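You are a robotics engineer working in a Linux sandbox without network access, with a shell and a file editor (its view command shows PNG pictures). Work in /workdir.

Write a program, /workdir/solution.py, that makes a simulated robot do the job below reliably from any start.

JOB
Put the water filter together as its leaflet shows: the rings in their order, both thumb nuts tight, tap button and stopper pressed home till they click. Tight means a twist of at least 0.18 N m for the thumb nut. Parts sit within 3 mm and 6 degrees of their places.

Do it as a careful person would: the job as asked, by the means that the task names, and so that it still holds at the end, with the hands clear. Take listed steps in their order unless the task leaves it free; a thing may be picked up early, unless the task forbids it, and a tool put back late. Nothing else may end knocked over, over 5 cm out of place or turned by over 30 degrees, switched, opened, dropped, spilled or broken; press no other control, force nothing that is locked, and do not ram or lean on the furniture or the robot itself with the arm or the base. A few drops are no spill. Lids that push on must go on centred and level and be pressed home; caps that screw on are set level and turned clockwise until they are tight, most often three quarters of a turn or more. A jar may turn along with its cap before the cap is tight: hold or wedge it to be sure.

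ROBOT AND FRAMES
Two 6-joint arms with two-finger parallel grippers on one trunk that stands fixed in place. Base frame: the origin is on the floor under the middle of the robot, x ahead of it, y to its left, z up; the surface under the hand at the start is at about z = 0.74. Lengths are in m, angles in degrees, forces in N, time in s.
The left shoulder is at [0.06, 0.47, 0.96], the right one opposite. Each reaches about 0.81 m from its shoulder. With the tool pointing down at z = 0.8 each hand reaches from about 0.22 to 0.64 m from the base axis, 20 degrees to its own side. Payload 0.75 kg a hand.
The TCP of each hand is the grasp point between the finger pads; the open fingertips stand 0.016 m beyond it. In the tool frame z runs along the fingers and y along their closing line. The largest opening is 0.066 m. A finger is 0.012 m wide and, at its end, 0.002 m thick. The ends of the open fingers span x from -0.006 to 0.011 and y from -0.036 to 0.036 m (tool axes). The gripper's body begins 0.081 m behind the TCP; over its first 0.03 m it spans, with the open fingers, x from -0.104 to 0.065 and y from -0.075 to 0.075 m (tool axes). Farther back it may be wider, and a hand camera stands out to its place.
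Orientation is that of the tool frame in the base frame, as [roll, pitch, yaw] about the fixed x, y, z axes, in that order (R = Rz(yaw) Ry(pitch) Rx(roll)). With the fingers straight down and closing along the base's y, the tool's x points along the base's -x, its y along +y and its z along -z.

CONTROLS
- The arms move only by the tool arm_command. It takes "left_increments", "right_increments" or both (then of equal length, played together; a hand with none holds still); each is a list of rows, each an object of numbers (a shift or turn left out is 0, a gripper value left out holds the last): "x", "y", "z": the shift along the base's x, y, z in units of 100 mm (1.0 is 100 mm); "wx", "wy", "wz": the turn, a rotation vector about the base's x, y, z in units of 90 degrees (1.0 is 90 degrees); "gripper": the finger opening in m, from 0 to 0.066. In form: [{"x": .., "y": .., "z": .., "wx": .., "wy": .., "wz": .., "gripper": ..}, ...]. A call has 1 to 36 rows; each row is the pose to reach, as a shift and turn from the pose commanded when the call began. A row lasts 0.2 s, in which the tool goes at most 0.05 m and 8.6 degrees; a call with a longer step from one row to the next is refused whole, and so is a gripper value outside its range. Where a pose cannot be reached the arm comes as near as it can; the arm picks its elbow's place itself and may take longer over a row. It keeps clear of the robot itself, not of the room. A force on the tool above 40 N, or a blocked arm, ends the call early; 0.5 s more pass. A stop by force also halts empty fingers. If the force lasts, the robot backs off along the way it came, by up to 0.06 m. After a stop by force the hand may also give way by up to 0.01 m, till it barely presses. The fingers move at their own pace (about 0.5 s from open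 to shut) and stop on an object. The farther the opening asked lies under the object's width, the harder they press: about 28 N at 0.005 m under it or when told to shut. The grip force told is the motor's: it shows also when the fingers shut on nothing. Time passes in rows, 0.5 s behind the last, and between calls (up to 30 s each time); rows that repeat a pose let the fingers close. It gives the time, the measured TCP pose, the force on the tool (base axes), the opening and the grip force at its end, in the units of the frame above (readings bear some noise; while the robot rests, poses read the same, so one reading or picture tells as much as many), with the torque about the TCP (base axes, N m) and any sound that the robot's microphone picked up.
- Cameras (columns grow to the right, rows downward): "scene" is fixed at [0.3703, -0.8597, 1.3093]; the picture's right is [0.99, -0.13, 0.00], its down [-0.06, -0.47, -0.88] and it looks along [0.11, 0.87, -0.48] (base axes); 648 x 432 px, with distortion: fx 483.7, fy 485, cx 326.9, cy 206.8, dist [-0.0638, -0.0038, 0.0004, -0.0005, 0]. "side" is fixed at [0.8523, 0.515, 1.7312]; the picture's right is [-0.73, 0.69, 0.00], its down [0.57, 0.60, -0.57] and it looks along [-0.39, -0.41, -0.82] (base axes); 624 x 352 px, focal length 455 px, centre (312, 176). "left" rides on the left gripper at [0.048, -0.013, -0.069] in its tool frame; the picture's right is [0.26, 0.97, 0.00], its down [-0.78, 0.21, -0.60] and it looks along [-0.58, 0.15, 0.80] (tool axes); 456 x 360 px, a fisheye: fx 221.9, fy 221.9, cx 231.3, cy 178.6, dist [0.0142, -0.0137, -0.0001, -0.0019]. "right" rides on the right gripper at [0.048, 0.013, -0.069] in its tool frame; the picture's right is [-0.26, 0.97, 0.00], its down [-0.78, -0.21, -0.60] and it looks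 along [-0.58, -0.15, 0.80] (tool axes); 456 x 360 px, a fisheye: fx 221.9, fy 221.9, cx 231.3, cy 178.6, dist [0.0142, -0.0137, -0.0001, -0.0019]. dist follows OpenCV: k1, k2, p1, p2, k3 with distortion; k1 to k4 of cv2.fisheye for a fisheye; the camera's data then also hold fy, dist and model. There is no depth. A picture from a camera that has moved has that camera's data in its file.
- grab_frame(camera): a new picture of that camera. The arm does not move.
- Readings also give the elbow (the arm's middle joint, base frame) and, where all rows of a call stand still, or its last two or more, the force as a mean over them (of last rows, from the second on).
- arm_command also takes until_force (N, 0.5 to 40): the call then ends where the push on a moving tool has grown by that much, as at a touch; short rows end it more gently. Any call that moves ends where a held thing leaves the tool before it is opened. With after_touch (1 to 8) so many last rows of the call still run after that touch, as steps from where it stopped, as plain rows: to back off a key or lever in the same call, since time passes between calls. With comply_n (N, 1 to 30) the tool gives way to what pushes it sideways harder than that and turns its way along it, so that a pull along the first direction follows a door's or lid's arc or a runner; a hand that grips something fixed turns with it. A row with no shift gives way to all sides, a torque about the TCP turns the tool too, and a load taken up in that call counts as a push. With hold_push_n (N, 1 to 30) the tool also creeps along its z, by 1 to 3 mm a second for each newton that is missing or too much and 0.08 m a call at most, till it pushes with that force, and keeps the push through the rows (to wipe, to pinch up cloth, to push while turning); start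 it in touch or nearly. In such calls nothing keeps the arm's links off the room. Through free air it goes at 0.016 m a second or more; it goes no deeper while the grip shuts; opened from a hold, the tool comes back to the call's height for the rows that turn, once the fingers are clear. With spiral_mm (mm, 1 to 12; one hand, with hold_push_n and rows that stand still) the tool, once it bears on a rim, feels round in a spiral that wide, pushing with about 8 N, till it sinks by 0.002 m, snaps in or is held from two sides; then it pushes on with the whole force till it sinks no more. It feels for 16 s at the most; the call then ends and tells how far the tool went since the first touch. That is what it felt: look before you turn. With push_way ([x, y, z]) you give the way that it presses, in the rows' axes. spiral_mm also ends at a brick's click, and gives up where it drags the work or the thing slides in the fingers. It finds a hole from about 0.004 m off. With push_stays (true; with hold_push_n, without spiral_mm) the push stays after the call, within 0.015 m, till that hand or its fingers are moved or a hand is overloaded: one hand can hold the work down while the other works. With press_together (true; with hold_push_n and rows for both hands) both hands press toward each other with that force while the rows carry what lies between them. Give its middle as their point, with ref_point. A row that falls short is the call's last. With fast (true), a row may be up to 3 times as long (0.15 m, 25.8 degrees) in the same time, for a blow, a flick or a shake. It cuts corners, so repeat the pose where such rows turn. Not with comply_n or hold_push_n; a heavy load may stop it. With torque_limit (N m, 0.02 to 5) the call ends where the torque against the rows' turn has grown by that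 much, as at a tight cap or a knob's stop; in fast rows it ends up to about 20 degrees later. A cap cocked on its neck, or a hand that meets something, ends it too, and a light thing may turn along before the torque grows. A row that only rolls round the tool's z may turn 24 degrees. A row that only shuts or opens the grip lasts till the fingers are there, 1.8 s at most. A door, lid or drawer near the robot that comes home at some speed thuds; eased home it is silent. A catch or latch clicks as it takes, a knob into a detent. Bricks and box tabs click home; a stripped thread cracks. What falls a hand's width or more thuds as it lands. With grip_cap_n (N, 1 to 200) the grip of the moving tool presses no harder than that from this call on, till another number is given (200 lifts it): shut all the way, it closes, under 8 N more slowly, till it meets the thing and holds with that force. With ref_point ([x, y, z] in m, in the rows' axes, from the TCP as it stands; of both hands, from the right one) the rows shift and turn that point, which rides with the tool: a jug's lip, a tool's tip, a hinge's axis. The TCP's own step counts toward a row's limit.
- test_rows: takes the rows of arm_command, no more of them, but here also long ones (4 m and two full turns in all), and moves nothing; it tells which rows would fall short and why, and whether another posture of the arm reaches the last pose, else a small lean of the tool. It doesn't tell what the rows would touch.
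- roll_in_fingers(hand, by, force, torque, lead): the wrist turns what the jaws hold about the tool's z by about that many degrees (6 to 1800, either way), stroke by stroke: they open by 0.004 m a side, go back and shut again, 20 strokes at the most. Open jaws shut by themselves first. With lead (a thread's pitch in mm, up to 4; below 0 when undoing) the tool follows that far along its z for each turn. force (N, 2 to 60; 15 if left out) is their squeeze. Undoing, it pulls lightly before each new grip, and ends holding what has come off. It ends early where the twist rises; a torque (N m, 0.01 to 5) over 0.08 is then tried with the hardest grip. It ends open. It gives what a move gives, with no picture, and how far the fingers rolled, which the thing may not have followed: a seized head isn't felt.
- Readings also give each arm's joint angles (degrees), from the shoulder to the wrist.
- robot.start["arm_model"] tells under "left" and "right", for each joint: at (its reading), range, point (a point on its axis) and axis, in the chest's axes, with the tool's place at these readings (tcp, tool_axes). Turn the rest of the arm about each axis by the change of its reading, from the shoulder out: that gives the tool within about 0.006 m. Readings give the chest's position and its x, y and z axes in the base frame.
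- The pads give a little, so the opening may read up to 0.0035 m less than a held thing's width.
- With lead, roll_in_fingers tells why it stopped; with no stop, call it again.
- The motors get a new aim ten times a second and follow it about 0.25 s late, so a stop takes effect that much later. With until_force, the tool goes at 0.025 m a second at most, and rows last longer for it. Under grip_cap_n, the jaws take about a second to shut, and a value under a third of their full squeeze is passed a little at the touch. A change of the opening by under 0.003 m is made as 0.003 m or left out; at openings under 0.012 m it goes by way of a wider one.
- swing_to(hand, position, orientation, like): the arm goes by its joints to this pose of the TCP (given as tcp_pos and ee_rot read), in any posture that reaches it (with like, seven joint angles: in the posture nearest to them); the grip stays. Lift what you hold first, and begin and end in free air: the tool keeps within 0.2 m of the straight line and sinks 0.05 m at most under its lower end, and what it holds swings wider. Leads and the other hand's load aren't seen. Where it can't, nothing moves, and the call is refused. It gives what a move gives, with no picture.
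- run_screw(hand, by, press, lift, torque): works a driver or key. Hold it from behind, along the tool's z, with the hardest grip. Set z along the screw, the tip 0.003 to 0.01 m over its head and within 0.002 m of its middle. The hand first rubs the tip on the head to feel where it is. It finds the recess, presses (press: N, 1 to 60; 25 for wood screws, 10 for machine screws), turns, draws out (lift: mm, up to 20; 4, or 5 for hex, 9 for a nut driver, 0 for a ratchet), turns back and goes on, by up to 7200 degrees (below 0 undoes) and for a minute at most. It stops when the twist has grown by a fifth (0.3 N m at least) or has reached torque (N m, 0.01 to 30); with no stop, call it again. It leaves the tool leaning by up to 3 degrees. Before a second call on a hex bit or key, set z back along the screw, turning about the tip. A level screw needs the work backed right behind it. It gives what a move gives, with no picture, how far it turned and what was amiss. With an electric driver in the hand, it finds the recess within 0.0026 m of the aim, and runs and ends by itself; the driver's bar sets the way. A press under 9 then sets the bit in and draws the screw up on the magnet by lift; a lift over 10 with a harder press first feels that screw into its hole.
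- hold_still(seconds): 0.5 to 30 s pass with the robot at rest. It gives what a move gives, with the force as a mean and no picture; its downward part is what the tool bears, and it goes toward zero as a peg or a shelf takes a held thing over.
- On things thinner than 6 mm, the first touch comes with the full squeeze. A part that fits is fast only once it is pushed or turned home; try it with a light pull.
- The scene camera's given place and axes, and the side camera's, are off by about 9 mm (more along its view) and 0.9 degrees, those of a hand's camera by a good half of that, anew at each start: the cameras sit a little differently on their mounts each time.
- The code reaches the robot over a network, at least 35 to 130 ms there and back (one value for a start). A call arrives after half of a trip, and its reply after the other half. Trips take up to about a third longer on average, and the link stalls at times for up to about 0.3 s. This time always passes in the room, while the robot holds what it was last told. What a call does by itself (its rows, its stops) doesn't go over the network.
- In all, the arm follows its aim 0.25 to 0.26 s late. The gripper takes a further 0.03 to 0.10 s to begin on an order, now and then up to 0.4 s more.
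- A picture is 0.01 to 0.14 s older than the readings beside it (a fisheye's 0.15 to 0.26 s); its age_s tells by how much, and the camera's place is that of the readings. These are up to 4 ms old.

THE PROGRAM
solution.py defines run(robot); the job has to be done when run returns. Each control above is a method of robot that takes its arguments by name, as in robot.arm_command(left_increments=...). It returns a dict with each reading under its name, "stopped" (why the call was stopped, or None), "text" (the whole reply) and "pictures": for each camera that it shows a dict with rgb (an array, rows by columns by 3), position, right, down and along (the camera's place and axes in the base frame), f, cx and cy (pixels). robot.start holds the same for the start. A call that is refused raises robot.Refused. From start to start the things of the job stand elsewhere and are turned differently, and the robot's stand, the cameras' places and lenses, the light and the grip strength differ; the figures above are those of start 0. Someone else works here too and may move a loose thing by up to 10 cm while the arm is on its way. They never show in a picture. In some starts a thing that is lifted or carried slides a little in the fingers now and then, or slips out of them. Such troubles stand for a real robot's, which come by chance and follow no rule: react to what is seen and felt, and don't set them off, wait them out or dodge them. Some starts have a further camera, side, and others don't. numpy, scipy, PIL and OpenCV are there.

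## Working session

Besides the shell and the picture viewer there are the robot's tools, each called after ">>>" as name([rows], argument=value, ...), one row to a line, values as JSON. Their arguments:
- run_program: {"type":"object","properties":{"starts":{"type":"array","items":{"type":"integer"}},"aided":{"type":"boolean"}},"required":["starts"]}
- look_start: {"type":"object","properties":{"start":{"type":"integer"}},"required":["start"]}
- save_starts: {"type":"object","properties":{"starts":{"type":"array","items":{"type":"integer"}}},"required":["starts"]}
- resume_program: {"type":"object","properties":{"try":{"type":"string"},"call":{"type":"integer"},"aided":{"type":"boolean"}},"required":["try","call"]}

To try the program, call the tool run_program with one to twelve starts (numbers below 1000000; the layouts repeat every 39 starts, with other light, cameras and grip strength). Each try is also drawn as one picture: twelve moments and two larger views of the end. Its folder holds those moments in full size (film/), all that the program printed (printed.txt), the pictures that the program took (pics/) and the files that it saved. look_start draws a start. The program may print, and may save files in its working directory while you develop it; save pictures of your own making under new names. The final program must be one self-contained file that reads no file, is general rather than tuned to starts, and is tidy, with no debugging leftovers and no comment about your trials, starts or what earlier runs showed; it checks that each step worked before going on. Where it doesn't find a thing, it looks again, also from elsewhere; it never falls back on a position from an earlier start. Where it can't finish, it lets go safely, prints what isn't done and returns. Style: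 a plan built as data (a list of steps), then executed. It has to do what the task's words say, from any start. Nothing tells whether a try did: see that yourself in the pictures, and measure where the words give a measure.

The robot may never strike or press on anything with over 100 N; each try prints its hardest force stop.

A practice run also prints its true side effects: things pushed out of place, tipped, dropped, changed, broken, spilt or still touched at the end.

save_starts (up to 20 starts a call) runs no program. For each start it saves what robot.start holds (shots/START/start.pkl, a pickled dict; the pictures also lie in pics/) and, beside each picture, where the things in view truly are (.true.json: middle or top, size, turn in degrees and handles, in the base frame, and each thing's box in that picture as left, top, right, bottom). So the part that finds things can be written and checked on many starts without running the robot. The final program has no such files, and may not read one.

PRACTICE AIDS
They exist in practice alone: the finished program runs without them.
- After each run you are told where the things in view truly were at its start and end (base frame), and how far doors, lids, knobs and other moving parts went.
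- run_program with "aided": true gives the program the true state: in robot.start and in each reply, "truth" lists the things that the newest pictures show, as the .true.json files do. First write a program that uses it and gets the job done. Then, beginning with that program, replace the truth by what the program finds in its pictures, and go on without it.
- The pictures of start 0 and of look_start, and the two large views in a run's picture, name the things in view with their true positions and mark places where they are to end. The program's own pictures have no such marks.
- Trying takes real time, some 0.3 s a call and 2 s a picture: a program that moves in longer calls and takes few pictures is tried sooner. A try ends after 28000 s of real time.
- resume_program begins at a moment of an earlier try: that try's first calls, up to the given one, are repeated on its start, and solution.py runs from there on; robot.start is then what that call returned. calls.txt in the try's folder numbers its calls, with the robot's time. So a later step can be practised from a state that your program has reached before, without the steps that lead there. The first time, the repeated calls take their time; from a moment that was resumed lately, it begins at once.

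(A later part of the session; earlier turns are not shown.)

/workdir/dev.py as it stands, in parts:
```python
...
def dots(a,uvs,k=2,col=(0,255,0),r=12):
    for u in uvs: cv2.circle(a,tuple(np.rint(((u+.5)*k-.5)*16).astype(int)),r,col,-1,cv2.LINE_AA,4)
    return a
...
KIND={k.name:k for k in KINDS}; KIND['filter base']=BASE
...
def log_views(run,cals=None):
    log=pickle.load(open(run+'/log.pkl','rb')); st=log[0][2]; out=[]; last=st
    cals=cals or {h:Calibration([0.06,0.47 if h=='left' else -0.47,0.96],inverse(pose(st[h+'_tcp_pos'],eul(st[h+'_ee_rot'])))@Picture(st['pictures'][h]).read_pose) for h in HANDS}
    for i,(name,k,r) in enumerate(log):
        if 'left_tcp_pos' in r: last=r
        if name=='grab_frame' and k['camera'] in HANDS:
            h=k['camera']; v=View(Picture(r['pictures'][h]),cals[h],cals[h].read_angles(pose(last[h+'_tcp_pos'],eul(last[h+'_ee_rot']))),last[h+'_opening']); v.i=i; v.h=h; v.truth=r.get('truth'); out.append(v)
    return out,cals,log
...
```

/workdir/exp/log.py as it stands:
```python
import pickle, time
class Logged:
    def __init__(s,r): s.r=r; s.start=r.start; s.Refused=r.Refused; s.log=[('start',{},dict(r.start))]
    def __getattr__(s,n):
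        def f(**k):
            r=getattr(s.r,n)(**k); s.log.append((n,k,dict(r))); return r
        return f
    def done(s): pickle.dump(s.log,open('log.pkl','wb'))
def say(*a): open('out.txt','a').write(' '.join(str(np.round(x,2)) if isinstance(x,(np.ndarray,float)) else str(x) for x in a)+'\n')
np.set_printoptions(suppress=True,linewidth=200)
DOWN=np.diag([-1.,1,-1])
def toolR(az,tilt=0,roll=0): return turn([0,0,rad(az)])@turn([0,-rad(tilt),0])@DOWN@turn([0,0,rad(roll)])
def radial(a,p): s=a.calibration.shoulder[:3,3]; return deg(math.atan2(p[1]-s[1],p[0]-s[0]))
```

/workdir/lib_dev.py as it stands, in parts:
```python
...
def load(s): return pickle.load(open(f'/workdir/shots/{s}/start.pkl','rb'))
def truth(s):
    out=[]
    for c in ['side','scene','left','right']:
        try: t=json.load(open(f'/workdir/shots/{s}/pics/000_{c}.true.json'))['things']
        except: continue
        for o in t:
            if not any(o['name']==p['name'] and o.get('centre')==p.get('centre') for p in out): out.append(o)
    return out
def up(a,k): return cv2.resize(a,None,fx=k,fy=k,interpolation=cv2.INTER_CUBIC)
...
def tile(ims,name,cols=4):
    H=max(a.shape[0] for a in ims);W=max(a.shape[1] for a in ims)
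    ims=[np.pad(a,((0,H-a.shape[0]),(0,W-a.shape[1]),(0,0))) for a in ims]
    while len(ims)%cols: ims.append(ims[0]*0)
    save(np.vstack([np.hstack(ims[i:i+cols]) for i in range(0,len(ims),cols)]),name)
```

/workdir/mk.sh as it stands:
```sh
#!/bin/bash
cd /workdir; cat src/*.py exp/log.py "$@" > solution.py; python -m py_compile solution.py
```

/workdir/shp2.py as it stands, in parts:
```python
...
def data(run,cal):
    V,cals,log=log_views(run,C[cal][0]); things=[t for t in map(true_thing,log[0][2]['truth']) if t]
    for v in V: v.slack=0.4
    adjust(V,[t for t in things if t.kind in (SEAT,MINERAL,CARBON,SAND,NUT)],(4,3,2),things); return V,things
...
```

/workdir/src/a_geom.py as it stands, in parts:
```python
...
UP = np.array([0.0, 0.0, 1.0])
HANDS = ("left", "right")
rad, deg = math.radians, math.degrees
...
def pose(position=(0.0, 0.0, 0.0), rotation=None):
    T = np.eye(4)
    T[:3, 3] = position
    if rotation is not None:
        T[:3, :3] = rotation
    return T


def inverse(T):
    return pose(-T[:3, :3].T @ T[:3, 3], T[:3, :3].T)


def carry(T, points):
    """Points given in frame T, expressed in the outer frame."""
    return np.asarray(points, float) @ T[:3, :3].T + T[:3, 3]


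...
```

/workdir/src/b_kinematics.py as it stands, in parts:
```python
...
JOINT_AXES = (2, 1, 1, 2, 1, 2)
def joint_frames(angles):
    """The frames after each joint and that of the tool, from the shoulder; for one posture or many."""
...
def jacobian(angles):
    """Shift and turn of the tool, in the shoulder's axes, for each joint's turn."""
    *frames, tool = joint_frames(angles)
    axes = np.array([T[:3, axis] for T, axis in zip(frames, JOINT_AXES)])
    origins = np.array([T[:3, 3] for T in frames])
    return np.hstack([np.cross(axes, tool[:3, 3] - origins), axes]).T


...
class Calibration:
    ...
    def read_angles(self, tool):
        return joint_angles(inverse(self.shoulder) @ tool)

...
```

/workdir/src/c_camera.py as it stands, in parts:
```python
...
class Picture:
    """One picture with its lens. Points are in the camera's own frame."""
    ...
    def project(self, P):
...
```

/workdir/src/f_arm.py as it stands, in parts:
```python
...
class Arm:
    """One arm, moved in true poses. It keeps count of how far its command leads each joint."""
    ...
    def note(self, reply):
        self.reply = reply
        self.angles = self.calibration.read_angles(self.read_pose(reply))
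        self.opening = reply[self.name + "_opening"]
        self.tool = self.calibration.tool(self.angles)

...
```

>>> resume_program(try="runs/015_start0", call=228, aided=true)

```text
start 0: the program ran to its end; ended at 308 s after 52 calls; force stops 0; side effects: none; picture: runs/017_start0/film.png
truly, at the start (base frame, m): filter base middle [0.417, 0.096, 0.861], turned -93.0 degrees; rubber seat middle [0.262, 0.379, 0.756], turned 15.0 degrees; mineral ring middle [0.235, 0.287, 0.759], turned 17.0 degrees; upper tank middle [0.547, 0.428, 0.804], turned -121.0 degrees; carbon ring middle [0.443, 0.241, 0.761], turned -71.0 degrees; ceramic candle middle [0.234, 0.073, 0.783], turned 157.0 degrees; rubber seat middle [0.271, -0.223, 0.756], turned -120.0 degrees; mineral ring middle [0.453, -0.323, 0.761], turned -106.0 degrees; carbon ring middle [0.224, -0.136, 0.761], turned 73.0 degrees; sand ring middle [0.356, 0.396, 0.761], turned 104.0 degrees; sand ring middle [0.366, -0.04, 0.761], turned -144.0 degrees; ceramic candle middle [0.301, -0.109, 0.783], turned -176.0 degrees; tank lid middle [0.443, -0.186, 0.769], turned -93.0 degrees; thumb nut middle [0.403, 0.515, 0.76], turned -81.0 degrees; thumb nut middle [0.284, -0.334, 0.76], turned -125.0 degrees; filler stopper middle [0.435, -0.058, 0.764], turned -111.0 degrees
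truly, at the end (base frame, m): filter base middle [0.441, 0.147, 0.861], turned -114.0 degrees; rubber seat middle [0.475, 0.174, 0.889], turned -25.0 degrees; mineral ring middle [0.235, 0.287, 0.759], turned 17.0 degrees; upper tank middle [0.547, 0.428, 0.804], turned -121.0 degrees; ceramic candle middle [0.475, 0.175, 0.925], turned 122.0 degrees; rubber seat middle [0.271, -0.223, 0.756], turned -120.0 degrees; mineral ring middle [0.453, -0.323, 0.761], turned -106.0 degrees; carbon ring middle [0.224, -0.136, 0.761], turned 73.0 degrees; sand ring middle [0.366, -0.04, 0.761], turned -144.0 degrees; ceramic candle middle [0.301, -0.109, 0.783], turned -176.0 degrees; tank lid middle [0.443, -0.186, 0.769], turned -93.0 degrees; thumb nut middle [0.475, 0.174, 0.97], turned 79.0 degrees; thumb nut middle [0.284, -0.334, 0.76], turned -125.0 degrees; filler stopper middle [0.435, -0.058, 0.764], turned -111.0 degrees; tap button middle [0.343, 0.308, 0.761], turned -48.0 degrees; water filter board middle [0.397, 0.097, 0.746], turned -93.0 degrees
```

```bash
cd /workdir && cat $(ls -d runs/* | tail -1)/out.txt
```

```text
TRUTH thumb nut [0.439, 0.134, 0.971] -129.0 0
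   base [0.417, 0.096, 0.861] -93.0 0
grip 0.04 40.5 0.0
roll -150 [433.57 132.62 974.38] [ -41.99   31.95   59.59   -0.73   90.11 -147.59] [0.01, -0.08, -0.11] [-8.6, 9.2, -2.9] 0.04 233.7
grip 0.0 26.4 28.1
STOP stopped in row 12 (left hand): the torque grew by the amount asked; the commanded pose is now the measured one
   TXT stopped in row 12 (left hand): the torque grew by the amount asked; the commanded pose is now the measured one
roll 300 [442.79 136.77 973.25] [-41.66  35.24  54.26   1.11  94.6   60.11] [-0.44, -0.42, -0.25] [-1.9, 1.4, 0.4] 0.03 239.3
TRUTH thumb nut [0.442, 0.136, 0.971] 20.0 0
   base [0.416, 0.101, 0.862] -99.0 0
grip 0.04 34.3 0.0
TRUTH thumb nut [0.44, 0.138, 0.971] 22.0 1
   base [0.414, 0.102, 0.862] -98.0 0
roll -209.63 [441.31 136.62 976.3 ] [ -41.79   37.12   50.52    1.13   98.64 -149.7 ] [0.12, 0.05, -0.07] [-1.1, 0.9, 0.9] 0.04 248.7
grip 0.0 28.1 28.0
STOP stopped in row 15 (left hand): the torque grew by the amount asked; the commanded pose is now the measured one
   TXT stopped in row 15 (left hand): the torque grew by the amount asked; the commanded pose is now the measured one
roll 300 [450.4  145.68 974.47] [-41.17  38.77  48.15   3.28 100.72 122.32] [-0.23, -0.22, -0.28] [-4.8, 5.8, 0.8] 0.03 254.8
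TRUTH thumb nut [0.446, 0.145, 0.97] 131.0 0
   base [0.411, 0.119, 0.862] -117.0 0
grip 0.04 39.6 0.0
TRUTH thumb nut [0.45, 0.144, 0.97] 128.0 0
   base [0.415, 0.12, 0.861] -119.0 0
roll -271.92 [450.1  137.53 974.32] [ -41.24   42.33   41.86    1.65  105.06 -149.49] [-0.04, 0.06, -0.2] [14.6, -14.5, 4.5] 0.04 260.4
grip 0.0 21.5 27.0
STOP stopped in row 7 (left hand): the held thing left the tool; the commanded pose is now the measured one
   TXT stopped in row 7 (left hand): the held thing left the tool; the commanded pose is now the measured one
roll 300 [451.78 144.08 976.68] [-40.38  43.33  39.77   1.21 107.74 -19.51] [0.1, 0.09, 0.0] [10.4, -8.4, 4.1] 0.0 265.3
TRUTH thumb nut [0.47, 0.164, 0.97] 149.0 0
   base [0.432, 0.143, 0.861] -124.0 0
grip 0.04 39.4 0.1
TRUTH thumb nut [0.471, 0.172, 0.972] 145.0 2
   base [0.434, 0.146, 0.864] -122.0 2
roll -130.39 [450.18 141.99 980.45] [ -40.96   45.96   34.43    2.06  112.15 -149.28] [-0.04, 0.1, -0.19] [-7.2, 5.9, -3.2] 0.04 269.3
grip 0.0 0.0 20.8
roll 300 [453.39 145.21 969.94] [-40.8   47.86  33.19   3.02 113.12 149.46] [0.12, 0.04, 0.06] [18.0, -15.6, 3.7] 0.0 274.6
TRUTH thumb nut [0.474, 0.172, 0.97] 115.0 0
   base [0.438, 0.146, 0.861] -117.0 0
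grip 0.04 39.8 0.0
TRUTH thumb nut [0.474, 0.172, 0.97] 113.0 0
   base [0.438, 0.146, 0.861] -117.0 0
roll -299.88 [446.7  138.6  968.15] [ -40.96   49.47   30.65    0.56  115.33 -149.09] [0.03, 0.11, -0.12] [18.2, -18.4, 2.5] 0.04 280.1
grip 0.0 0.0 22.0
roll 300 [447.96 142.96 976.31] [-39.89  55.54  17.77  -1.18 124.58 -38.66] [0.0, -0.18, 0.13] [-7.4, 4.6, -1.6] 0.0 283.6
TRUTH thumb nut [0.475, 0.174, 0.97] 82.0 0
   base [0.441, 0.147, 0.861] -114.0 0
grip 0.04 40.0 0.1
TRUTH thumb nut [0.475, 0.174, 0.97] 82.0 0
   base [0.441, 0.147, 0.861] -114.0 0
roll -111.43 [449.75 146.33 975.88] [ -39.93   56.35   16.36    0.27  125.66 -130.49] [-0.16, -0.15, -0.14] [-1.5, -0.2, 0.2] 0.04 287.7
grip 0.0 0.0 21.9
roll 300 [444.86 146.76 975.37] [-39.96  55.36  18.69  -0.66 125.52 -27.4 ] [-0.12, -0.1, 0.06] [-9.5, 7.4, -1.6] 0.0 291.3
TRUTH thumb nut [0.475, 0.174, 0.97] 82.0 0
   base [0.441, 0.147, 0.861] -114.0 0
grip 0.04 39.9 0.0
TRUTH thumb nut [0.475, 0.174, 0.97] 79.0 0
   base [0.441, 0.147, 0.861] -114.0 0
roll -122.64 [445.16 151.6  968.47] [-40.16  55.02  21.1    1.33 124.95 -99.56] [-0.21, -0.04, -0.11] [-5.7, 4.8, -3.6] 0.04 294.9
grip 0.0 0.0 22.2
roll 300 [440.97 148.19 971.2 ] [-40.18  55.03  20.55  -0.49 125.6  -36.87] [0.1, 0.09, 0.1] [8.3, -7.8, 2.7] 0.0 298.0
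TRUTH thumb nut [0.475, 0.174, 0.97] 79.0 0
   base [0.441, 0.147, 0.861] -114.0 0
grip 0.04 40.0 0.0
TRUTH thumb nut [0.475, 0.174, 0.97] 79.0 0
   base [0.441, 0.147, 0.861] -114.0 0
roll -113.25 [439.77 152.12 968.18] [ -40.47   54.09   23.29    1.17  124.91 -111.32] [-0.13, -0.14, -0.1] [-6.3, 6.1, -3.5] 0.04 301.6
grip 0.0 0.0 22.1
roll 300 [437.27 151.   970.04] [-40.27  54.39  22.41  -0.31 125.85 -36.2 ] [0.05, 0.09, 0.05] [7.6, -6.9, 1.6] 0.0 304.9
TRUTH thumb nut [0.475, 0.174, 0.97] 79.0 0
   base [0.441, 0.147, 0.861] -114.0 0
grip 0.04 40.0 0.0
TRUTH thumb nut [0.475, 0.174, 0.97] 79.0 0
   base [0.441, 0.147, 0.861] -114.0 0
roll -113.9 [438.86 156.58 970.23] [-40.23  54.03  23.29   1.45 126.02 -99.88] [-0.16, -0.04, -0.09] [-11.3, 11.0, -3.9] 0.04 308.2
```

```bash
cd /workdir
cat > exp/e11.py <<'E'
def run(robot):
    robot=Logged(robot); arms={h:Arm(robot,h) for h in HANDS}; rng=np.random.default_rng(1); data=[]
    try:
        for h,sg in (('left',1),('right',-1)):
            a=arms[h]; n=0
            while n<45:
                T=pose([rng.uniform(0.2,0.62),sg*rng.uniform(0.12,0.55),rng.uniform(0.92,1.1)]); T[:3,:3]=toolR(radial(a,T[:3,3])+rng.uniform(-40,40),rng.uniform(-10,55),rng.uniform(-40,40))
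                if T[0,3]>0.36 and T[2,3]<1.03: continue
                q=a.calibration.read_angles(T)
                if np.isnan(q).any() or q[2]<rad(28) or not rad(20)<q[4]<rad(118) or abs(q-a.angles).min()<rad(3): continue
                b=a.angles
                try: r=robot.swing_to(hand=h,position=T[:3,3].tolist(),orientation=Rotation.from_matrix(T[:3,:3]).as_euler('xyz',degrees=True).tolist(),like=list(a.reply[h+'_joint angles']))
                except robot.Refused: n+=0.3; continue
                a.note(r); n+=1; q1=a.angles
                a.note(robot.hold_still(seconds=1.0))
                data.append((h,b,q,q1,a.angles,r['time']))
            T=pose([0.25,sg*0.45,1.1],toolR(0,0)); robot.swing_to(hand=h,position=T[:3,3].tolist(),orientation=Rotation.from_matrix(T[:3,:3]).as_euler('xyz',degrees=True).tolist(),like=list(a.reply[h+'_joint angles']))
    finally: pickle.dump(data,open('data.pkl','wb'))
E
./mk.sh exp/e11.py
```

```text
(no output)
```

>>> run_program(starts=[0,20,27,45])

```text
start 0: the program ran to its end; ended at 335 s after 182 calls; force stops 0; side effects: none; picture: runs/018_start0/film.png
truly, at the start (base frame, m): filter base middle [0.417, 0.096, 0.861], turned -93.0 degrees; rubber seat middle [0.262, 0.379, 0.756], turned 15.0 degrees; mineral ring middle [0.235, 0.287, 0.759], turned 17.0 degrees; upper tank middle [0.547, 0.428, 0.804], turned -121.0 degrees; carbon ring middle [0.443, 0.241, 0.761], turned -71.0 degrees; ceramic candle middle [0.234, 0.073, 0.783], turned 157.0 degrees; rubber seat middle [0.271, -0.223, 0.756], turned -120.0 degrees; mineral ring middle [0.453, -0.323, 0.761], turned -106.0 degrees; carbon ring middle [0.224, -0.136, 0.761], turned 73.0 degrees; sand ring middle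 [0.356, 0.396, 0.761], turned 104.0 degrees; sand ring middle [0.366, -0.04, 0.761], turned -144.0 degrees; ceramic candle middle [0.301, -0.109, 0.783], turned -176.0 degrees; tank lid middle [0.443, -0.186, 0.769], turned -93.0 degrees; thumb nut middle [0.403, 0.515, 0.76], turned -81.0 degrees; thumb nut middle [0.284, -0.334, 0.76], turned -125.0 degrees; filler stopper middle [0.435, -0.058, 0.764], turned -111.0 degrees
truly, at the end (base frame, m): filter base middle [0.417, 0.096, 0.861], turned -93.0 degrees; rubber seat middle [0.262, 0.379, 0.756], turned 15.0 degrees; mineral ring middle [0.235, 0.287, 0.759], turned 17.0 degrees; upper tank middle [0.547, 0.428, 0.804], turned -121.0 degrees; carbon ring middle [0.443, 0.241, 0.761], turned -71.0 degrees; ceramic candle middle [0.234, 0.073, 0.783], turned 157.0 degrees; rubber seat middle [0.271, -0.223, 0.756], turned -120.0 degrees; mineral ring middle [0.453, -0.323, 0.761], turned -106.0 degrees; carbon ring middle [0.224, -0.136, 0.761], turned 73.0 degrees; sand ring middle [0.356, 0.396, 0.761], turned 104.0 degrees; sand ring middle [0.366, -0.04, 0.761], turned -144.0 degrees; ceramic candle middle [0.301, -0.109, 0.783], turned -176.0 degrees; tank lid middle [0.443, -0.186, 0.769], turned -93.0 degrees; thumb nut middle [0.403, 0.515, 0.76], turned -81.0 degrees; thumb nut middle [0.284, -0.334, 0.76], turned -125.0 degrees; filler stopper middle [0.435, -0.058, 0.764], turned -111.0 degrees

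start 20: the program ran to its end; ended at 322 s after 183 calls; force stops 0; side effects: none; picture: runs/018_start20/film.png
truly, at the start (base frame, m): filter base middle [0.523, -0.039, 0.861], turned -89.0 degrees; rubber seat middle [0.352, -0.035, 0.756], turned -178.0 degrees; mineral ring middle [0.306, 0.118, 0.761], turned -40.0 degrees; upper tank middle [0.609, 0.244, 0.804], turned 157.0 degrees; carbon ring middle [0.406, 0.272, 0.761], turned 62.0 degrees; ceramic candle middle [0.448, 0.145, 0.783], turned 176.0 degrees; rubber seat middle [0.321, -0.41, 0.756], turned 83.0 degrees; mineral ring middle [0.37, -0.312, 0.761], turned 17.0 degrees; carbon ring middle [0.314, -0.111, 0.761], turned 15.0 degrees; sand ring middle [0.338, 0.21, 0.761], turned -114.0 degrees; sand ring middle [0.322, -0.18, 0.761], turned -131.0 degrees; ceramic candle middle [0.498, -0.487, 0.783], turned -172.0 degrees; tank lid middle [0.534, -0.33, 0.769], turned -89.0 degrees; thumb nut middle [0.376, 0.384, 0.76], turned 60.0 degrees; thumb nut middle [0.374, -0.472, 0.76], turned 177.0 degrees; filler stopper middle [0.482, -0.176, 0.764], turned -137.0 degrees
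truly, at the end (base frame, m): filter base middle [0.523, -0.039, 0.861], turned -89.0 degrees; rubber seat middle [0.352, -0.035, 0.756], turned -178.0 degrees; mineral ring middle [0.306, 0.118, 0.761], turned -40.0 degrees; upper tank middle [0.609, 0.244, 0.804], turned 157.0 degrees; carbon ring middle [0.406, 0.272, 0.761], turned 62.0 degrees; ceramic candle middle [0.448, 0.145, 0.783], turned 176.0 degrees; rubber seat middle [0.321, -0.41, 0.756], turned 83.0 degrees; mineral ring middle [0.37, -0.312, 0.761], turned 17.0 degrees; carbon ring middle [0.314, -0.111, 0.761], turned 15.0 degrees; sand ring middle [0.338, 0.21, 0.761], turned -114.0 degrees; sand ring middle [0.322, -0.18, 0.761], turned -131.0 degrees; ceramic candle middle [0.498, -0.487, 0.783], turned -172.0 degrees; tank lid middle [0.534, -0.33, 0.769], turned -89.0 degrees; thumb nut middle [0.376, 0.384, 0.76], turned 60.0 degrees; thumb nut middle [0.374, -0.472, 0.76], turned 177.0 degrees; filler stopper middle [0.482, -0.176, 0.764], turned -137.0 degrees

start 27: the program ran to its end; ended at 325 s after 182 calls; force stops 0; side effects: none; picture: runs/018_start27/film.png
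truly, at the start (base frame, m): filter base middle [0.396, 0.064, 0.861], turned -91.0 degrees; rubber seat middle [0.425, 0.205, 0.756], turned -92.0 degrees; mineral ring middle [0.236, 0.485, 0.761], turned 114.0 degrees; upper tank middle [0.521, 0.369, 0.804], turned -107.0 degrees; carbon ring middle [0.304, 0.506, 0.761], turned 30.0 degrees; ceramic candle middle [0.338, 0.211, 0.783], turned -91.0 degrees; rubber seat middle [0.249, -0.348, 0.756], turned 72.0 degrees; mineral ring middle [0.211, -0.188, 0.761], turned 130.0 degrees; carbon ring middle [0.25, 0.125, 0.761], turned 69.0 degrees; sand ring middle [0.289, 0.402, 0.761], turned 31.0 degrees; sand ring middle [0.21, -0.068, 0.761], turned -112.0 degrees; ceramic candle middle [0.322, -0.09, 0.783], turned -33.0 degrees; tank lid middle [0.482, -0.246, 0.769], turned -111.0 degrees; thumb nut middle [0.384, 0.484, 0.76], turned -177.0 degrees; thumb nut middle [0.27, -0.275, 0.76], turned 33.0 degrees; filler stopper middle [0.292, -0.185, 0.764], turned 171.0 degrees
truly, at the end (base frame, m): filter base middle [0.396, 0.064, 0.861], turned -91.0 degrees; rubber seat middle [0.425, 0.205, 0.756], turned -92.0 degrees; mineral ring middle [0.236, 0.485, 0.761], turned 114.0 degrees; upper tank middle [0.521, 0.369, 0.804], turned -107.0 degrees; carbon ring middle [0.304, 0.506, 0.761], turned 30.0 degrees; ceramic candle middle [0.338, 0.211, 0.783], turned -91.0 degrees; rubber seat middle [0.249, -0.348, 0.756], turned 72.0 degrees; mineral ring middle [0.211, -0.188, 0.761], turned 130.0 degrees; carbon ring middle [0.25, 0.125, 0.761], turned 69.0 degrees; sand ring middle [0.289, 0.402, 0.761], turned 31.0 degrees; sand ring middle [0.21, -0.068, 0.761], turned -112.0 degrees; ceramic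 candle middle [0.322, -0.09, 0.783], turned -33.0 degrees; tank lid middle [0.482, -0.246, 0.769], turned -111.0 degrees; thumb nut middle [0.384, 0.484, 0.76], turned -177.0 degrees; thumb nut middle [0.27, -0.275, 0.76], turned 33.0 degrees; filler stopper middle [0.292, -0.185, 0.764], turned 171.0 degrees

start 45: the program ran to its end; ended at 322 s after 182 calls; force stops 0; side effects: none; picture: runs/018_start45/film.png
truly, at the start (base frame, m): filter base middle [0.458, -0.103, 0.861], turned -88.0 degrees; rubber seat middle [0.288, -0.008, 0.756], turned 91.0 degrees; mineral ring middle [0.451, 0.355, 0.755], turned -162.0 degrees; upper tank middle [0.493, 0.2, 0.804], turned 10.0 degrees; carbon ring middle [0.331, 0.18, 0.761], turned -58.0 degrees; ceramic candle middle [0.393, 0.04, 0.783], turned -88.0 degrees; rubber seat middle [0.294, -0.483, 0.756], turned -38.0 degrees; mineral ring middle [0.405, -0.452, 0.761], turned -152.0 degrees; carbon ring middle [0.286, -0.2, 0.761], turned 167.0 degrees; sand ring middle [0.248, 0.117, 0.755], turned -175.0 degrees; sand ring middle [0.303, -0.077, 0.761], turned 122.0 degrees; ceramic candle middle [0.32, -0.378, 0.783], turned -63.0 degrees; tank lid middle [0.559, -0.457, 0.769], turned -169.0 degrees; thumb nut middle [0.326, 0.267, 0.76], turned 30.0 degrees; thumb nut middle [0.415, -0.543, 0.76], turned 153.0 degrees; filler stopper middle [0.675, -0.084, 0.752], turned -160.0 degrees
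truly, at the end (base frame, m): filter base middle [0.458, -0.103, 0.861], turned -88.0 degrees; rubber seat middle [0.288, -0.008, 0.756], turned 91.0 degrees; mineral ring middle [0.451, 0.355, 0.755], turned -162.0 degrees; upper tank middle [0.493, 0.2, 0.804], turned 10.0 degrees; carbon ring middle [0.331, 0.18, 0.761], turned -58.0 degrees; ceramic candle middle [0.393, 0.04, 0.783], turned -88.0 degrees; rubber seat middle [0.294, -0.483, 0.756], turned -38.0 degrees; mineral ring middle [0.405, -0.452, 0.761], turned -152.0 degrees; carbon ring middle [0.286, -0.2, 0.761], turned 167.0 degrees; sand ring middle [0.248, 0.117, 0.755], turned -175.0 degrees; sand ring middle [0.303, -0.077, 0.761], turned 122.0 degrees; ceramic candle middle [0.32, -0.378, 0.783], turned -63.0 degrees; tank lid middle [0.559, -0.457, 0.769], turned -169.0 degrees; thumb nut middle [0.326, 0.267, 0.76], turned 30.0 degrees; thumb nut middle [0.415, -0.543, 0.76], turned 153.0 degrees; filler stopper middle [0.675, -0.084, 0.752], turned -160.0 degrees
```

```bash
cd /workdir && cat > fr1.py <<'E'
from dev import *
def grav(q):
    F=joint_frames(q); o=[T[:3,3] for T in F]; ax=[T[:3,a] for T,a in zip(F,JOINT_AXES)]
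    # torque about joint j of unit weight at end of each link vector
    segs=[o[2]-o[1],o[4]-o[2],o[6]-o[4],F[6][:3,0]*0.1]; first=[1,2,4,5]
    G=np.zeros((6,4))
    for k,(v,f) in enumerate(zip(segs,first)):
        for j in range(f+1): G[j,k]=ax[j]@np.cross(v,UP)
    return G
for s in (0,20,27,45):
    data=pickle.load(open(f'runs/018_start{s}/data.pkl','rb'))
    for h in HANDS:
        D=[d for d in data if d[0]==h]; b,q,q1,q2=(np.array([d[i] for d in D]) for i in (1,2,3,4))
        sg=np.sign(q-b); G=np.array([grav(x) for x in q]); L=np.degrees(q-q1); out=[]
        for j in range(6):
            g=G[:,j]@[16,10,4,0.5] if j else np.zeros(len(q))
            A=np.c_[np.ones(len(q)),g,sg[:,j],sg[:,j]*abs(g)]
            c=np.linalg.lstsq(A,L[:,j],rcond=1e-6)[0]; r=L[:,j]-A@c
            out.append(f'j{j} {c.round(3)} sd {r.std():.2f}')
        print(s,h,'creep',np.degrees(q2-q1).std(0)); print('   '+'\n   '.join(out))
E
python fr1.py
```

```text
0 left creep [0.05 0.1  0.16 0.16 0.11 0.17]
   j0 [0.03 0.   0.32 0.  ] sd 0.15
   j1 [-0.13  0.17  0.1   0.13] sd 0.09
   j2 [-0.45  0.05  0.68 -0.03] sd 0.15
   j3 [-0.06  1.    0.16  0.02] sd 0.17
   j4 [0.04 0.65 0.18 0.02] sd 0.17
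   j5 [ 0.02 -7.72  0.4  -2.88] sd 0.23
0 right creep [0.06 0.09 0.14 0.14 0.1  0.15]
   j0 [0.03 0.   0.23 0.  ] sd 0.14
   j1 [-0.01  0.2   0.13  0.11] sd 0.10
   j2 [-0.51  0.03  0.65 -0.04] sd 0.13
   j3 [-0.05  0.53  0.07  0.42] sd 0.23
   j4 [0.05 0.55 0.05 0.49] sd 0.18
   j5 [ 0.05 -2.86  0.31 -6.58] sd 0.30
20 left creep [0.08 0.09 0.14 0.18 0.12 0.24]
   j0 [-0.01  0.    0.31  0.  ] sd 0.14
   j1 [-0.05  0.19  0.15  0.11] sd 0.10
   j2 [0.12 0.22 0.18 0.1 ] sd 0.12
   j3 [-0.06  0.56  0.17  0.6 ] sd 0.18
   j4 [-0.05  0.24  0.13  0.12] sd 0.15
   j5 [-0.01 -2.8   0.33  6.22] sd 0.22
20 right creep [0.11 0.1  0.15 0.16 0.19 0.18]
   j0 [0.08 0.   0.27 0.  ] sd 0.13
   j1 [0.   0.2  0.17 0.1 ] sd 0.11
   j2 [-0.98 -0.12  0.84 -0.08] sd 0.16
   j3 [-0.1  -0.01  0.12  0.82] sd 0.23
   j4 [ 0.1   0.93  0.1  -0.04] sd 0.21
   j5 [ 0.13 -9.86  0.36 -2.71] sd 0.32
27 left creep [0.09 0.1  0.17 0.12 0.11 0.19]
   j0 [0.02 0.   0.23 0.  ] sd 0.16
   j1 [-0.11  0.17  0.11  0.12] sd 0.11
   j2 [-0.36  0.08 -0.04  0.22] sd 0.15
   j3 [-0.07  1.21  0.15 -0.11] sd 0.15
   j4 [-0.04  0.3   0.16  0.04] sd 0.20
   j5 [ 0.05 -0.76  0.39  4.7 ] sd 0.22
27 right creep [0.11 0.11 0.17 0.18 0.17 0.23]
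   j0 [0.01 0.   0.29 0.  ] sd 0.18
   j1 [-0.02  0.2   0.13  0.12] sd 0.10
   j2 [-0.46  0.04  0.79 -0.08] sd 0.14
   j3 [0.03 0.16 0.12 0.76] sd 0.26
   j4 [0.04 0.63 0.12 0.17] sd 0.18
   j5 [ -0.01 -18.94   0.41   0.42] sd 0.33
45 left creep [0.12 0.1  0.13 0.16 0.11 0.22]
   j0 [0.01 0.   0.33 0.  ] sd 0.14
   j1 [0.02 0.21 0.18 0.11] sd 0.08
   j2 [-0.43  0.05  0.6  -0.03] sd 0.12
   j3 [-0.02  1.31  0.27 -0.86] sd 0.18
   j4 [0.03 0.62 0.15 0.  ] sd 0.15
   j5 [ 0.01  8.11  0.53 -4.59] sd 0.20
45 right creep [0.11 0.1  0.17 0.18 0.11 0.21]
   j0 [0.05 0.   0.28 0.  ] sd 0.16
   j1 [-0.02  0.2   0.18  0.11] sd 0.12
   j2 [-1.19 -0.2   0.34  0.07] sd 0.15
   j3 [-0.08  0.19  0.17  0.6 ] sd 0.25
   j4 [0.07 0.77 0.06 0.29] sd 0.20
   j5 [  0.06 -10.9    0.4    0.53] sd 0.36
```

```bash
cd /workdir && cat > fr2.py <<'E'
exec(open('fr1.py').read().split('for s in')[0])
R=[];C=[];S=[];GG=[];LL=[];Q=[]
for s in (0,20,27,45):
    data=pickle.load(open(f'runs/018_start{s}/data.pkl','rb'))
    for h in HANDS:
        D=[d for d in data if d[0]==h]; b,q,q1,q2=(np.array([d[i] for d in D]) for i in (1,2,3,4))
        sg=np.sign(q-b); G=np.array([grav(x) for x in q]); L=np.degrees(q-q2); out=[]; rr=[]
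        for j in range(6):
            g=G[:,j]@[16,10,4,0.0] if j else np.zeros(len(q))
            A=np.c_[g,sg[:,j],sg[:,j]*abs(g)]
            if j in (0,5): A=A[:,1:2]
            c=np.linalg.lstsq(A,L[:,j],rcond=1e-6)[0]; r=L[:,j]-A@c; rr.append(r)
            out.append(f'{c.round(2)} sd {r.std():.2f}')
        print(s,h,' | '.join(out)); R.append(np.array(rr).T); C.append(np.degrees(q2-q1)); S.append(sg); GG.append(G@[16,10,4,0]); LL.append(L); Q.append(q)
R,C,S,GG,LL,Q=map(np.vstack,(R,C,S,GG,LL,Q))
print('creep along',(C*S).mean(0),(C*S).std(0)); print(np.corrcoef(R.T))
# in task space
E=np.array([jacobian(q)@np.radians(r) for q,r in zip(Q,R)]); print('task sd mm',E[:,:3].std(0)*1e3,np.degrees(E[:,3:].std(0)))
print(GG.min(0),GG.max(0))
E
python fr2.py
```

```text
0 left [0.3] sd 0.15 | [0.21 0.11 0.11] sd 0.10 | [ 0.18  0.65 -0.07] sd 0.13 | [0.74 0.07 0.11] sd 0.22 | [ 0.46  0.15 -0.06] sd 0.16 | [0.28] sd 0.28
0 right [0.21] sd 0.14 | [0.2  0.11 0.1 ] sd 0.09 | [ 0.18  0.6  -0.06] sd 0.12 | [0.36 0.04 0.45] sd 0.21 | [0.45 0.02 0.42] sd 0.18 | [0.2] sd 0.26
20 left [0.27] sd 0.13 | [0.21 0.12 0.1 ] sd 0.10 | [0.17 0.31 0.02] sd 0.11 | [ 0.69  0.15 -0.1 ] sd 0.19 | [0.44 0.02 0.24] sd 0.13 | [0.25] sd 0.20
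20 right [0.24] sd 0.12 | [0.2  0.12 0.09] sd 0.11 | [0.18 0.43 0.01] sd 0.16 | [0.04 0.05 0.92] sd 0.19 | [ 0.6   0.15 -0.39] sd 0.16 | [0.24] sd 0.29
27 left [0.2] sd 0.15 | [0.19 0.14 0.09] sd 0.09 | [0.19 0.09 0.13] sd 0.11 | [ 1.11  0.09 -0.19] sd 0.16 | [0.23 0.09 0.13] sd 0.15 | [0.33] sd 0.20
27 right [0.24] sd 0.17 | [0.2  0.12 0.1 ] sd 0.09 | [ 0.19  0.55 -0.04] sd 0.13 | [0.31 0.1  0.15] sd 0.20 | [0.38 0.05 0.16] sd 0.17 | [0.22] sd 0.32
45 left [0.27] sd 0.13 | [0.21 0.08 0.12] sd 0.08 | [0.18 0.35 0.02] sd 0.11 | [ 1.17  0.17 -0.79] sd 0.17 | [0.38 0.07 0.15] sd 0.13 | [0.38] sd 0.22
45 right [0.24] sd 0.14 | [0.21 0.11 0.11] sd 0.08 | [0.18 0.22 0.06] sd 0.14 | [0.65 0.1  0.1 ] sd 0.21 | [0.49 0.01 0.24] sd 0.17 | [0.25] sd 0.32
creep along [0.04 0.07 0.12 0.07 0.06 0.09] [0.09 0.07 0.1  0.15 0.12 0.18]
[[ 1.    0.01 -0.06 -0.54  0.08  0.53]
 [ 0.01  1.   -0.75 -0.01  0.57 -0.07]
 [-0.06 -0.75  1.    0.1  -0.7  -0.03]
 [-0.54 -0.01  0.1   1.   -0.07 -0.79]
 [ 0.08  0.57 -0.7  -0.07  1.   -0.01]
 [ 0.53 -0.07 -0.03 -0.79 -0.01  1.  ]]
task sd mm [0.42 0.71 0.37] [0.14 0.12 0.18]
[ 0.   -6.33 -3.53 -0.59 -0.55  0.  ] [ 0.    0.35 -2.57  0.53  0.22  0.  ]
```

```bash
cd /workdir
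python - <<'E'
from dev import *
import collections
names=collections.Counter()
for s in range(39):
    T=truth(s); b=[o for o in T if o['name']=='filter base'][0]
    for o in T:
        names[o['name']]+=1
        if o['name'] not in KIND or o['name']=='tap button': print(s,{k:v for k,v in o.items() if 'box' not in k},b['centre'],b['yaw'])
print(names)
E
cat runs/017_start0/pics/*_left.true.json 2>/dev/null | head -c 600; ls runs/017_start0 runs/017_start0/film | head -40
```

```text
Counter({'rubber seat': 78, 'mineral ring': 78, 'carbon ring': 78, 'ceramic candle': 78, 'sand ring': 78, 'thumb nut': 78, 'filter base': 39, 'upper tank': 39, 'tank lid': 39, 'filler stopper': 39})
runs/017_start0:
calls.txt
film
film.png
log.pkl
out.txt
pics
printed.txt
solution.py

runs/017_start0/film:
00_228s.png
01_246s.png
02_246s.png
03_260s.png
04_260s.png
05_275s.png
06_275s.png
07_289s.png
08_289s.png
09_305s.png
10_305s.png
11_308s.png
```

View /workdir/runs/017_start0/film.png

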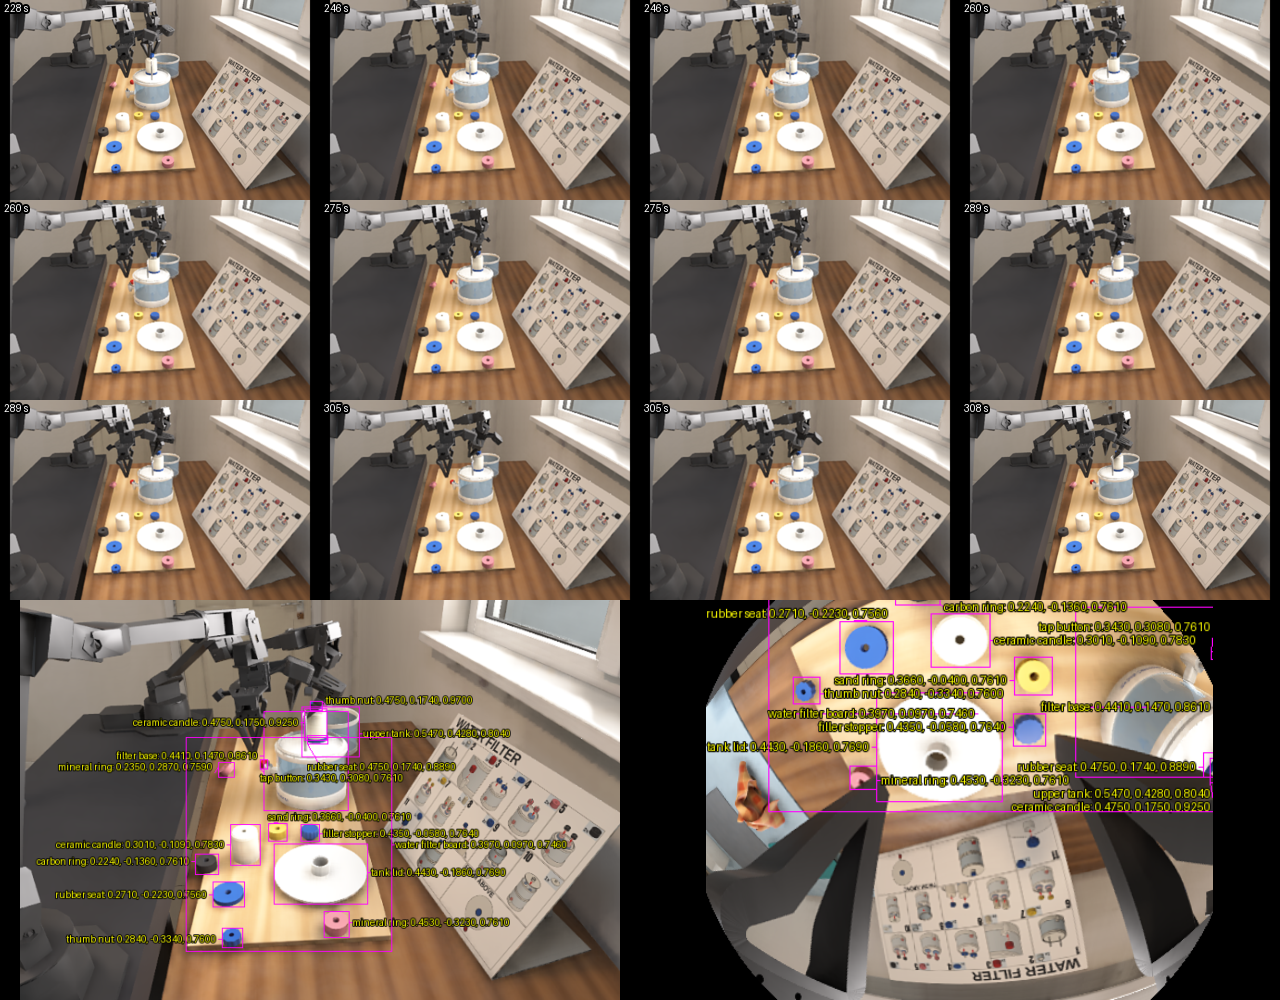

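```bash
cd /workdir && python - <<'E'
from dev import *
rows=[]
for s in range(39):
    T=truth(s); b=[o for o in T if o['name']=='filter base'][0]; y=rad(b['yaw']); 
    far=max(T,key=lambda o:o['centre'][0]+o['size'][0]/2*(o['name'] in('tank lid','upper tank'))*0)
    rows.append((far['centre'][0],s,far['name'],far['centre'],b['centre'][:2],b['yaw']))
for r in sorted(rows)[::-1][:14]: print(r)
ss=[r[1] for r in sorted(rows)[::-1][:8]]+[22]
ims=[]
for s in ss:
    a=load(s)['pictures']['side']['rgb'].copy(); cv2.putText(a,str(s),(5,20),0,0.7,(255,0,255),2); ims.append(a)
tile(ims,'a',3)
E
```

```text
(0.699, 22, 'mineral ring', [0.699, -0.204, 0.758], [0.608, -0.041], 1.0)
(0.677, 23, 'filler stopper', [0.677, 0.19, 0.752], [0.457, 0.061], -91.0)
(0.675, 6, 'filler stopper', [0.675, -0.084, 0.752], [0.458, -0.103], -88.0)
(0.667, 11, 'filler stopper', [0.667, -0.11, 0.757], [0.504, 0.009], -91.0)
(0.666, 26, 'filler stopper', [0.666, -0.13, 0.752], [0.458, -0.073], -89.0)
(0.66, 29, 'filler stopper', [0.66, -0.079, 0.752], [0.461, -0.03], -88.0)
(0.657, 31, 'rubber seat', [0.657, 0.203, 0.756], [0.54, -0.031], -88.0)
(0.656, 33, 'sand ring', [0.656, -0.183, 0.758], [0.507, -0.057], -91.0)
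(0.656, 30, 'carbon ring', [0.656, 0.152, 0.761], [0.532, 0.006], -91.0)
(0.638, 7, 'ceramic candle', [0.638, 0.153, 0.783], [0.569, 0.006], -86.0)
(0.635, 36, 'carbon ring', [0.635, 0.154, 0.761], [0.507, -0.042], -91.0)
(0.633, 24, 'carbon ring', [0.633, 0.103, 0.761], [0.494, -0.038], -90.0)
(0.626, 37, 'filler stopper', [0.626, -0.242, 0.757], [0.462, -0.113], -90.0)
(0.626, 17, 'ceramic candle', [0.626, -0.011, 0.778], [0.46, -0.035], -90.0)
```

View /workdir/v/a.png

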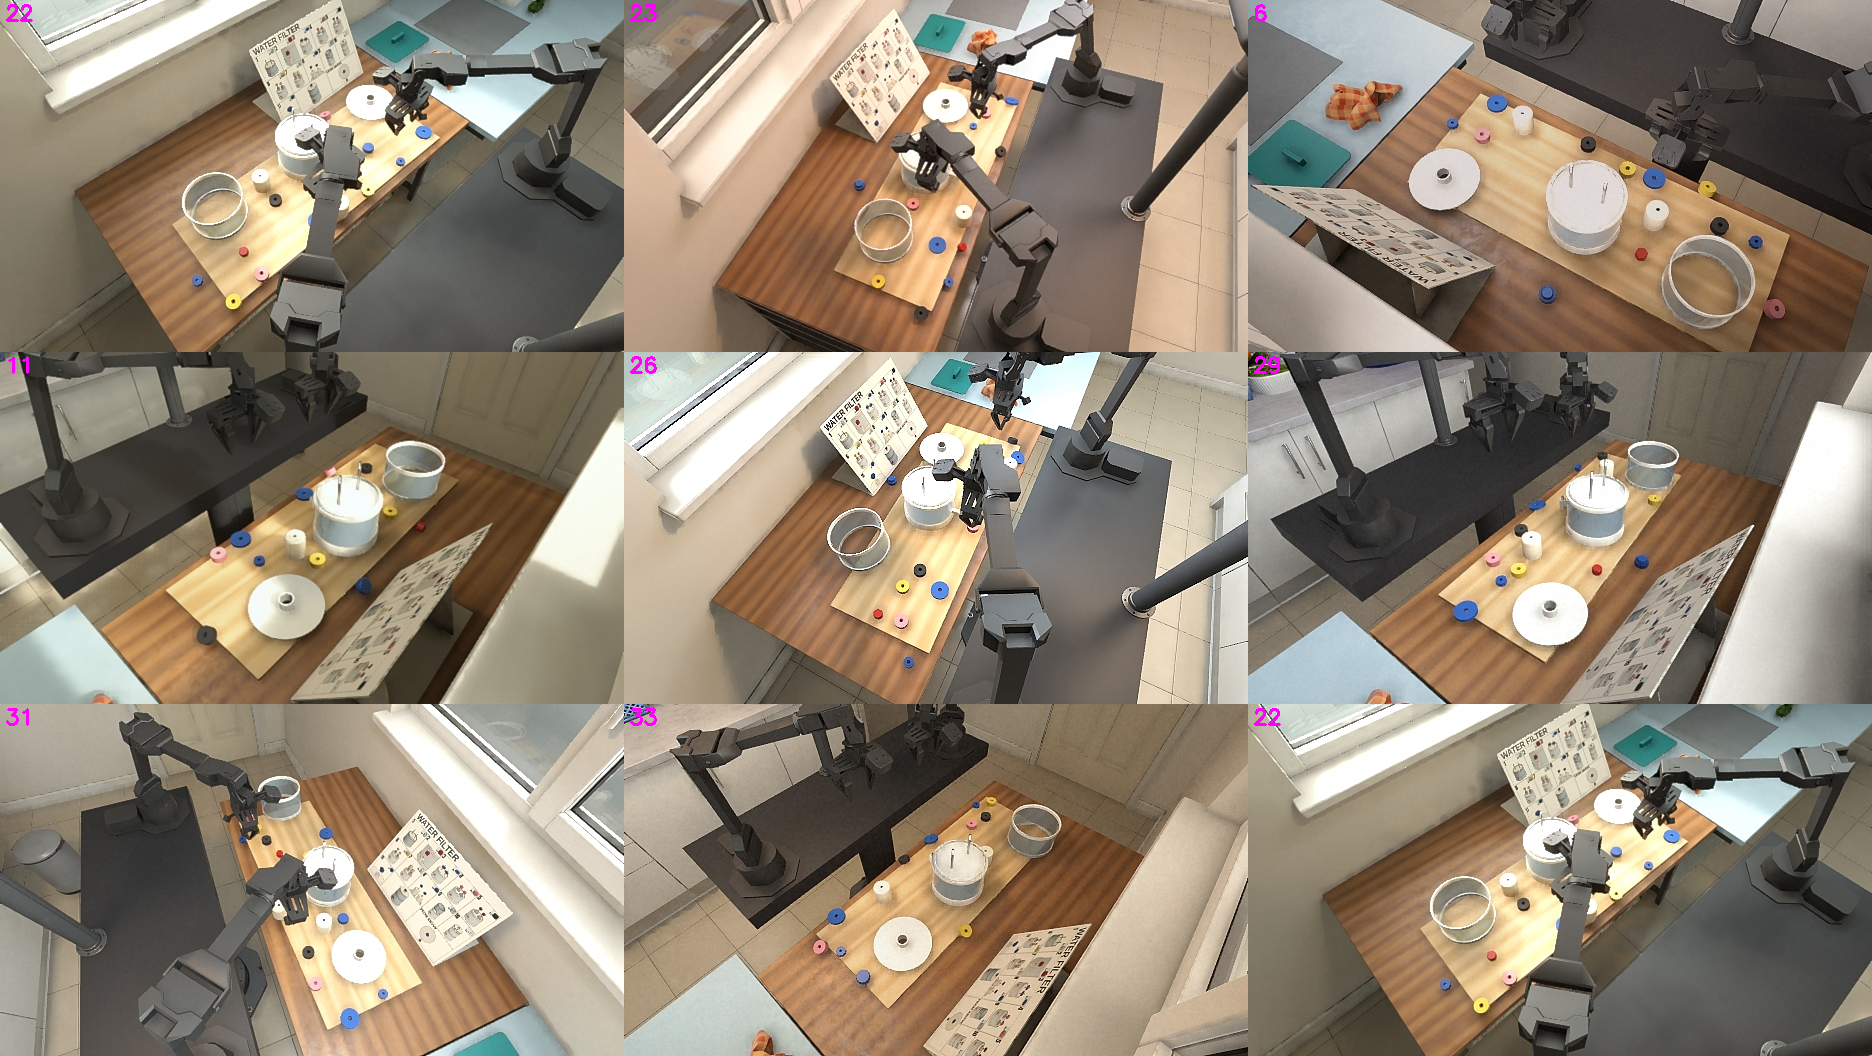

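```bash
cd /workdir && python - <<'E'
from dev import *
st=load(31); print(st['arm_model']['left']['point'])
ims=[]
for s,c in ((31,'side'),(23,'side'),(11,'side'),(0,'scene')):
    p=Picture(load(s)['pictures'][c]); a=up((255*(p.rgb/255.)**0.6).astype(np.uint8),1.5)
    for z,col in ((0.833,(0,255,0)),):
        P=np.array([[x,y,z] for x in (0.12,0.16,0.2) for y in np.arange(-0.7,0.71,0.05)])
        dots(a,p.project(carry(inverse(p.read_pose),P)),1.5,col,24)
    ims.append(a)
tile(ims,'a',2)
E
```

```text
[[0.06, 0.47, -0.048], [0.06, 0.47, 0.0], [0.06, 0.47, 0.0], [0.155, 0.3465, 0.2632], [0.2767, 0.1883, 0.2513], [0.3376, 0.1092, 0.2454], [0.3362, 0.111, 0.1407]]
```

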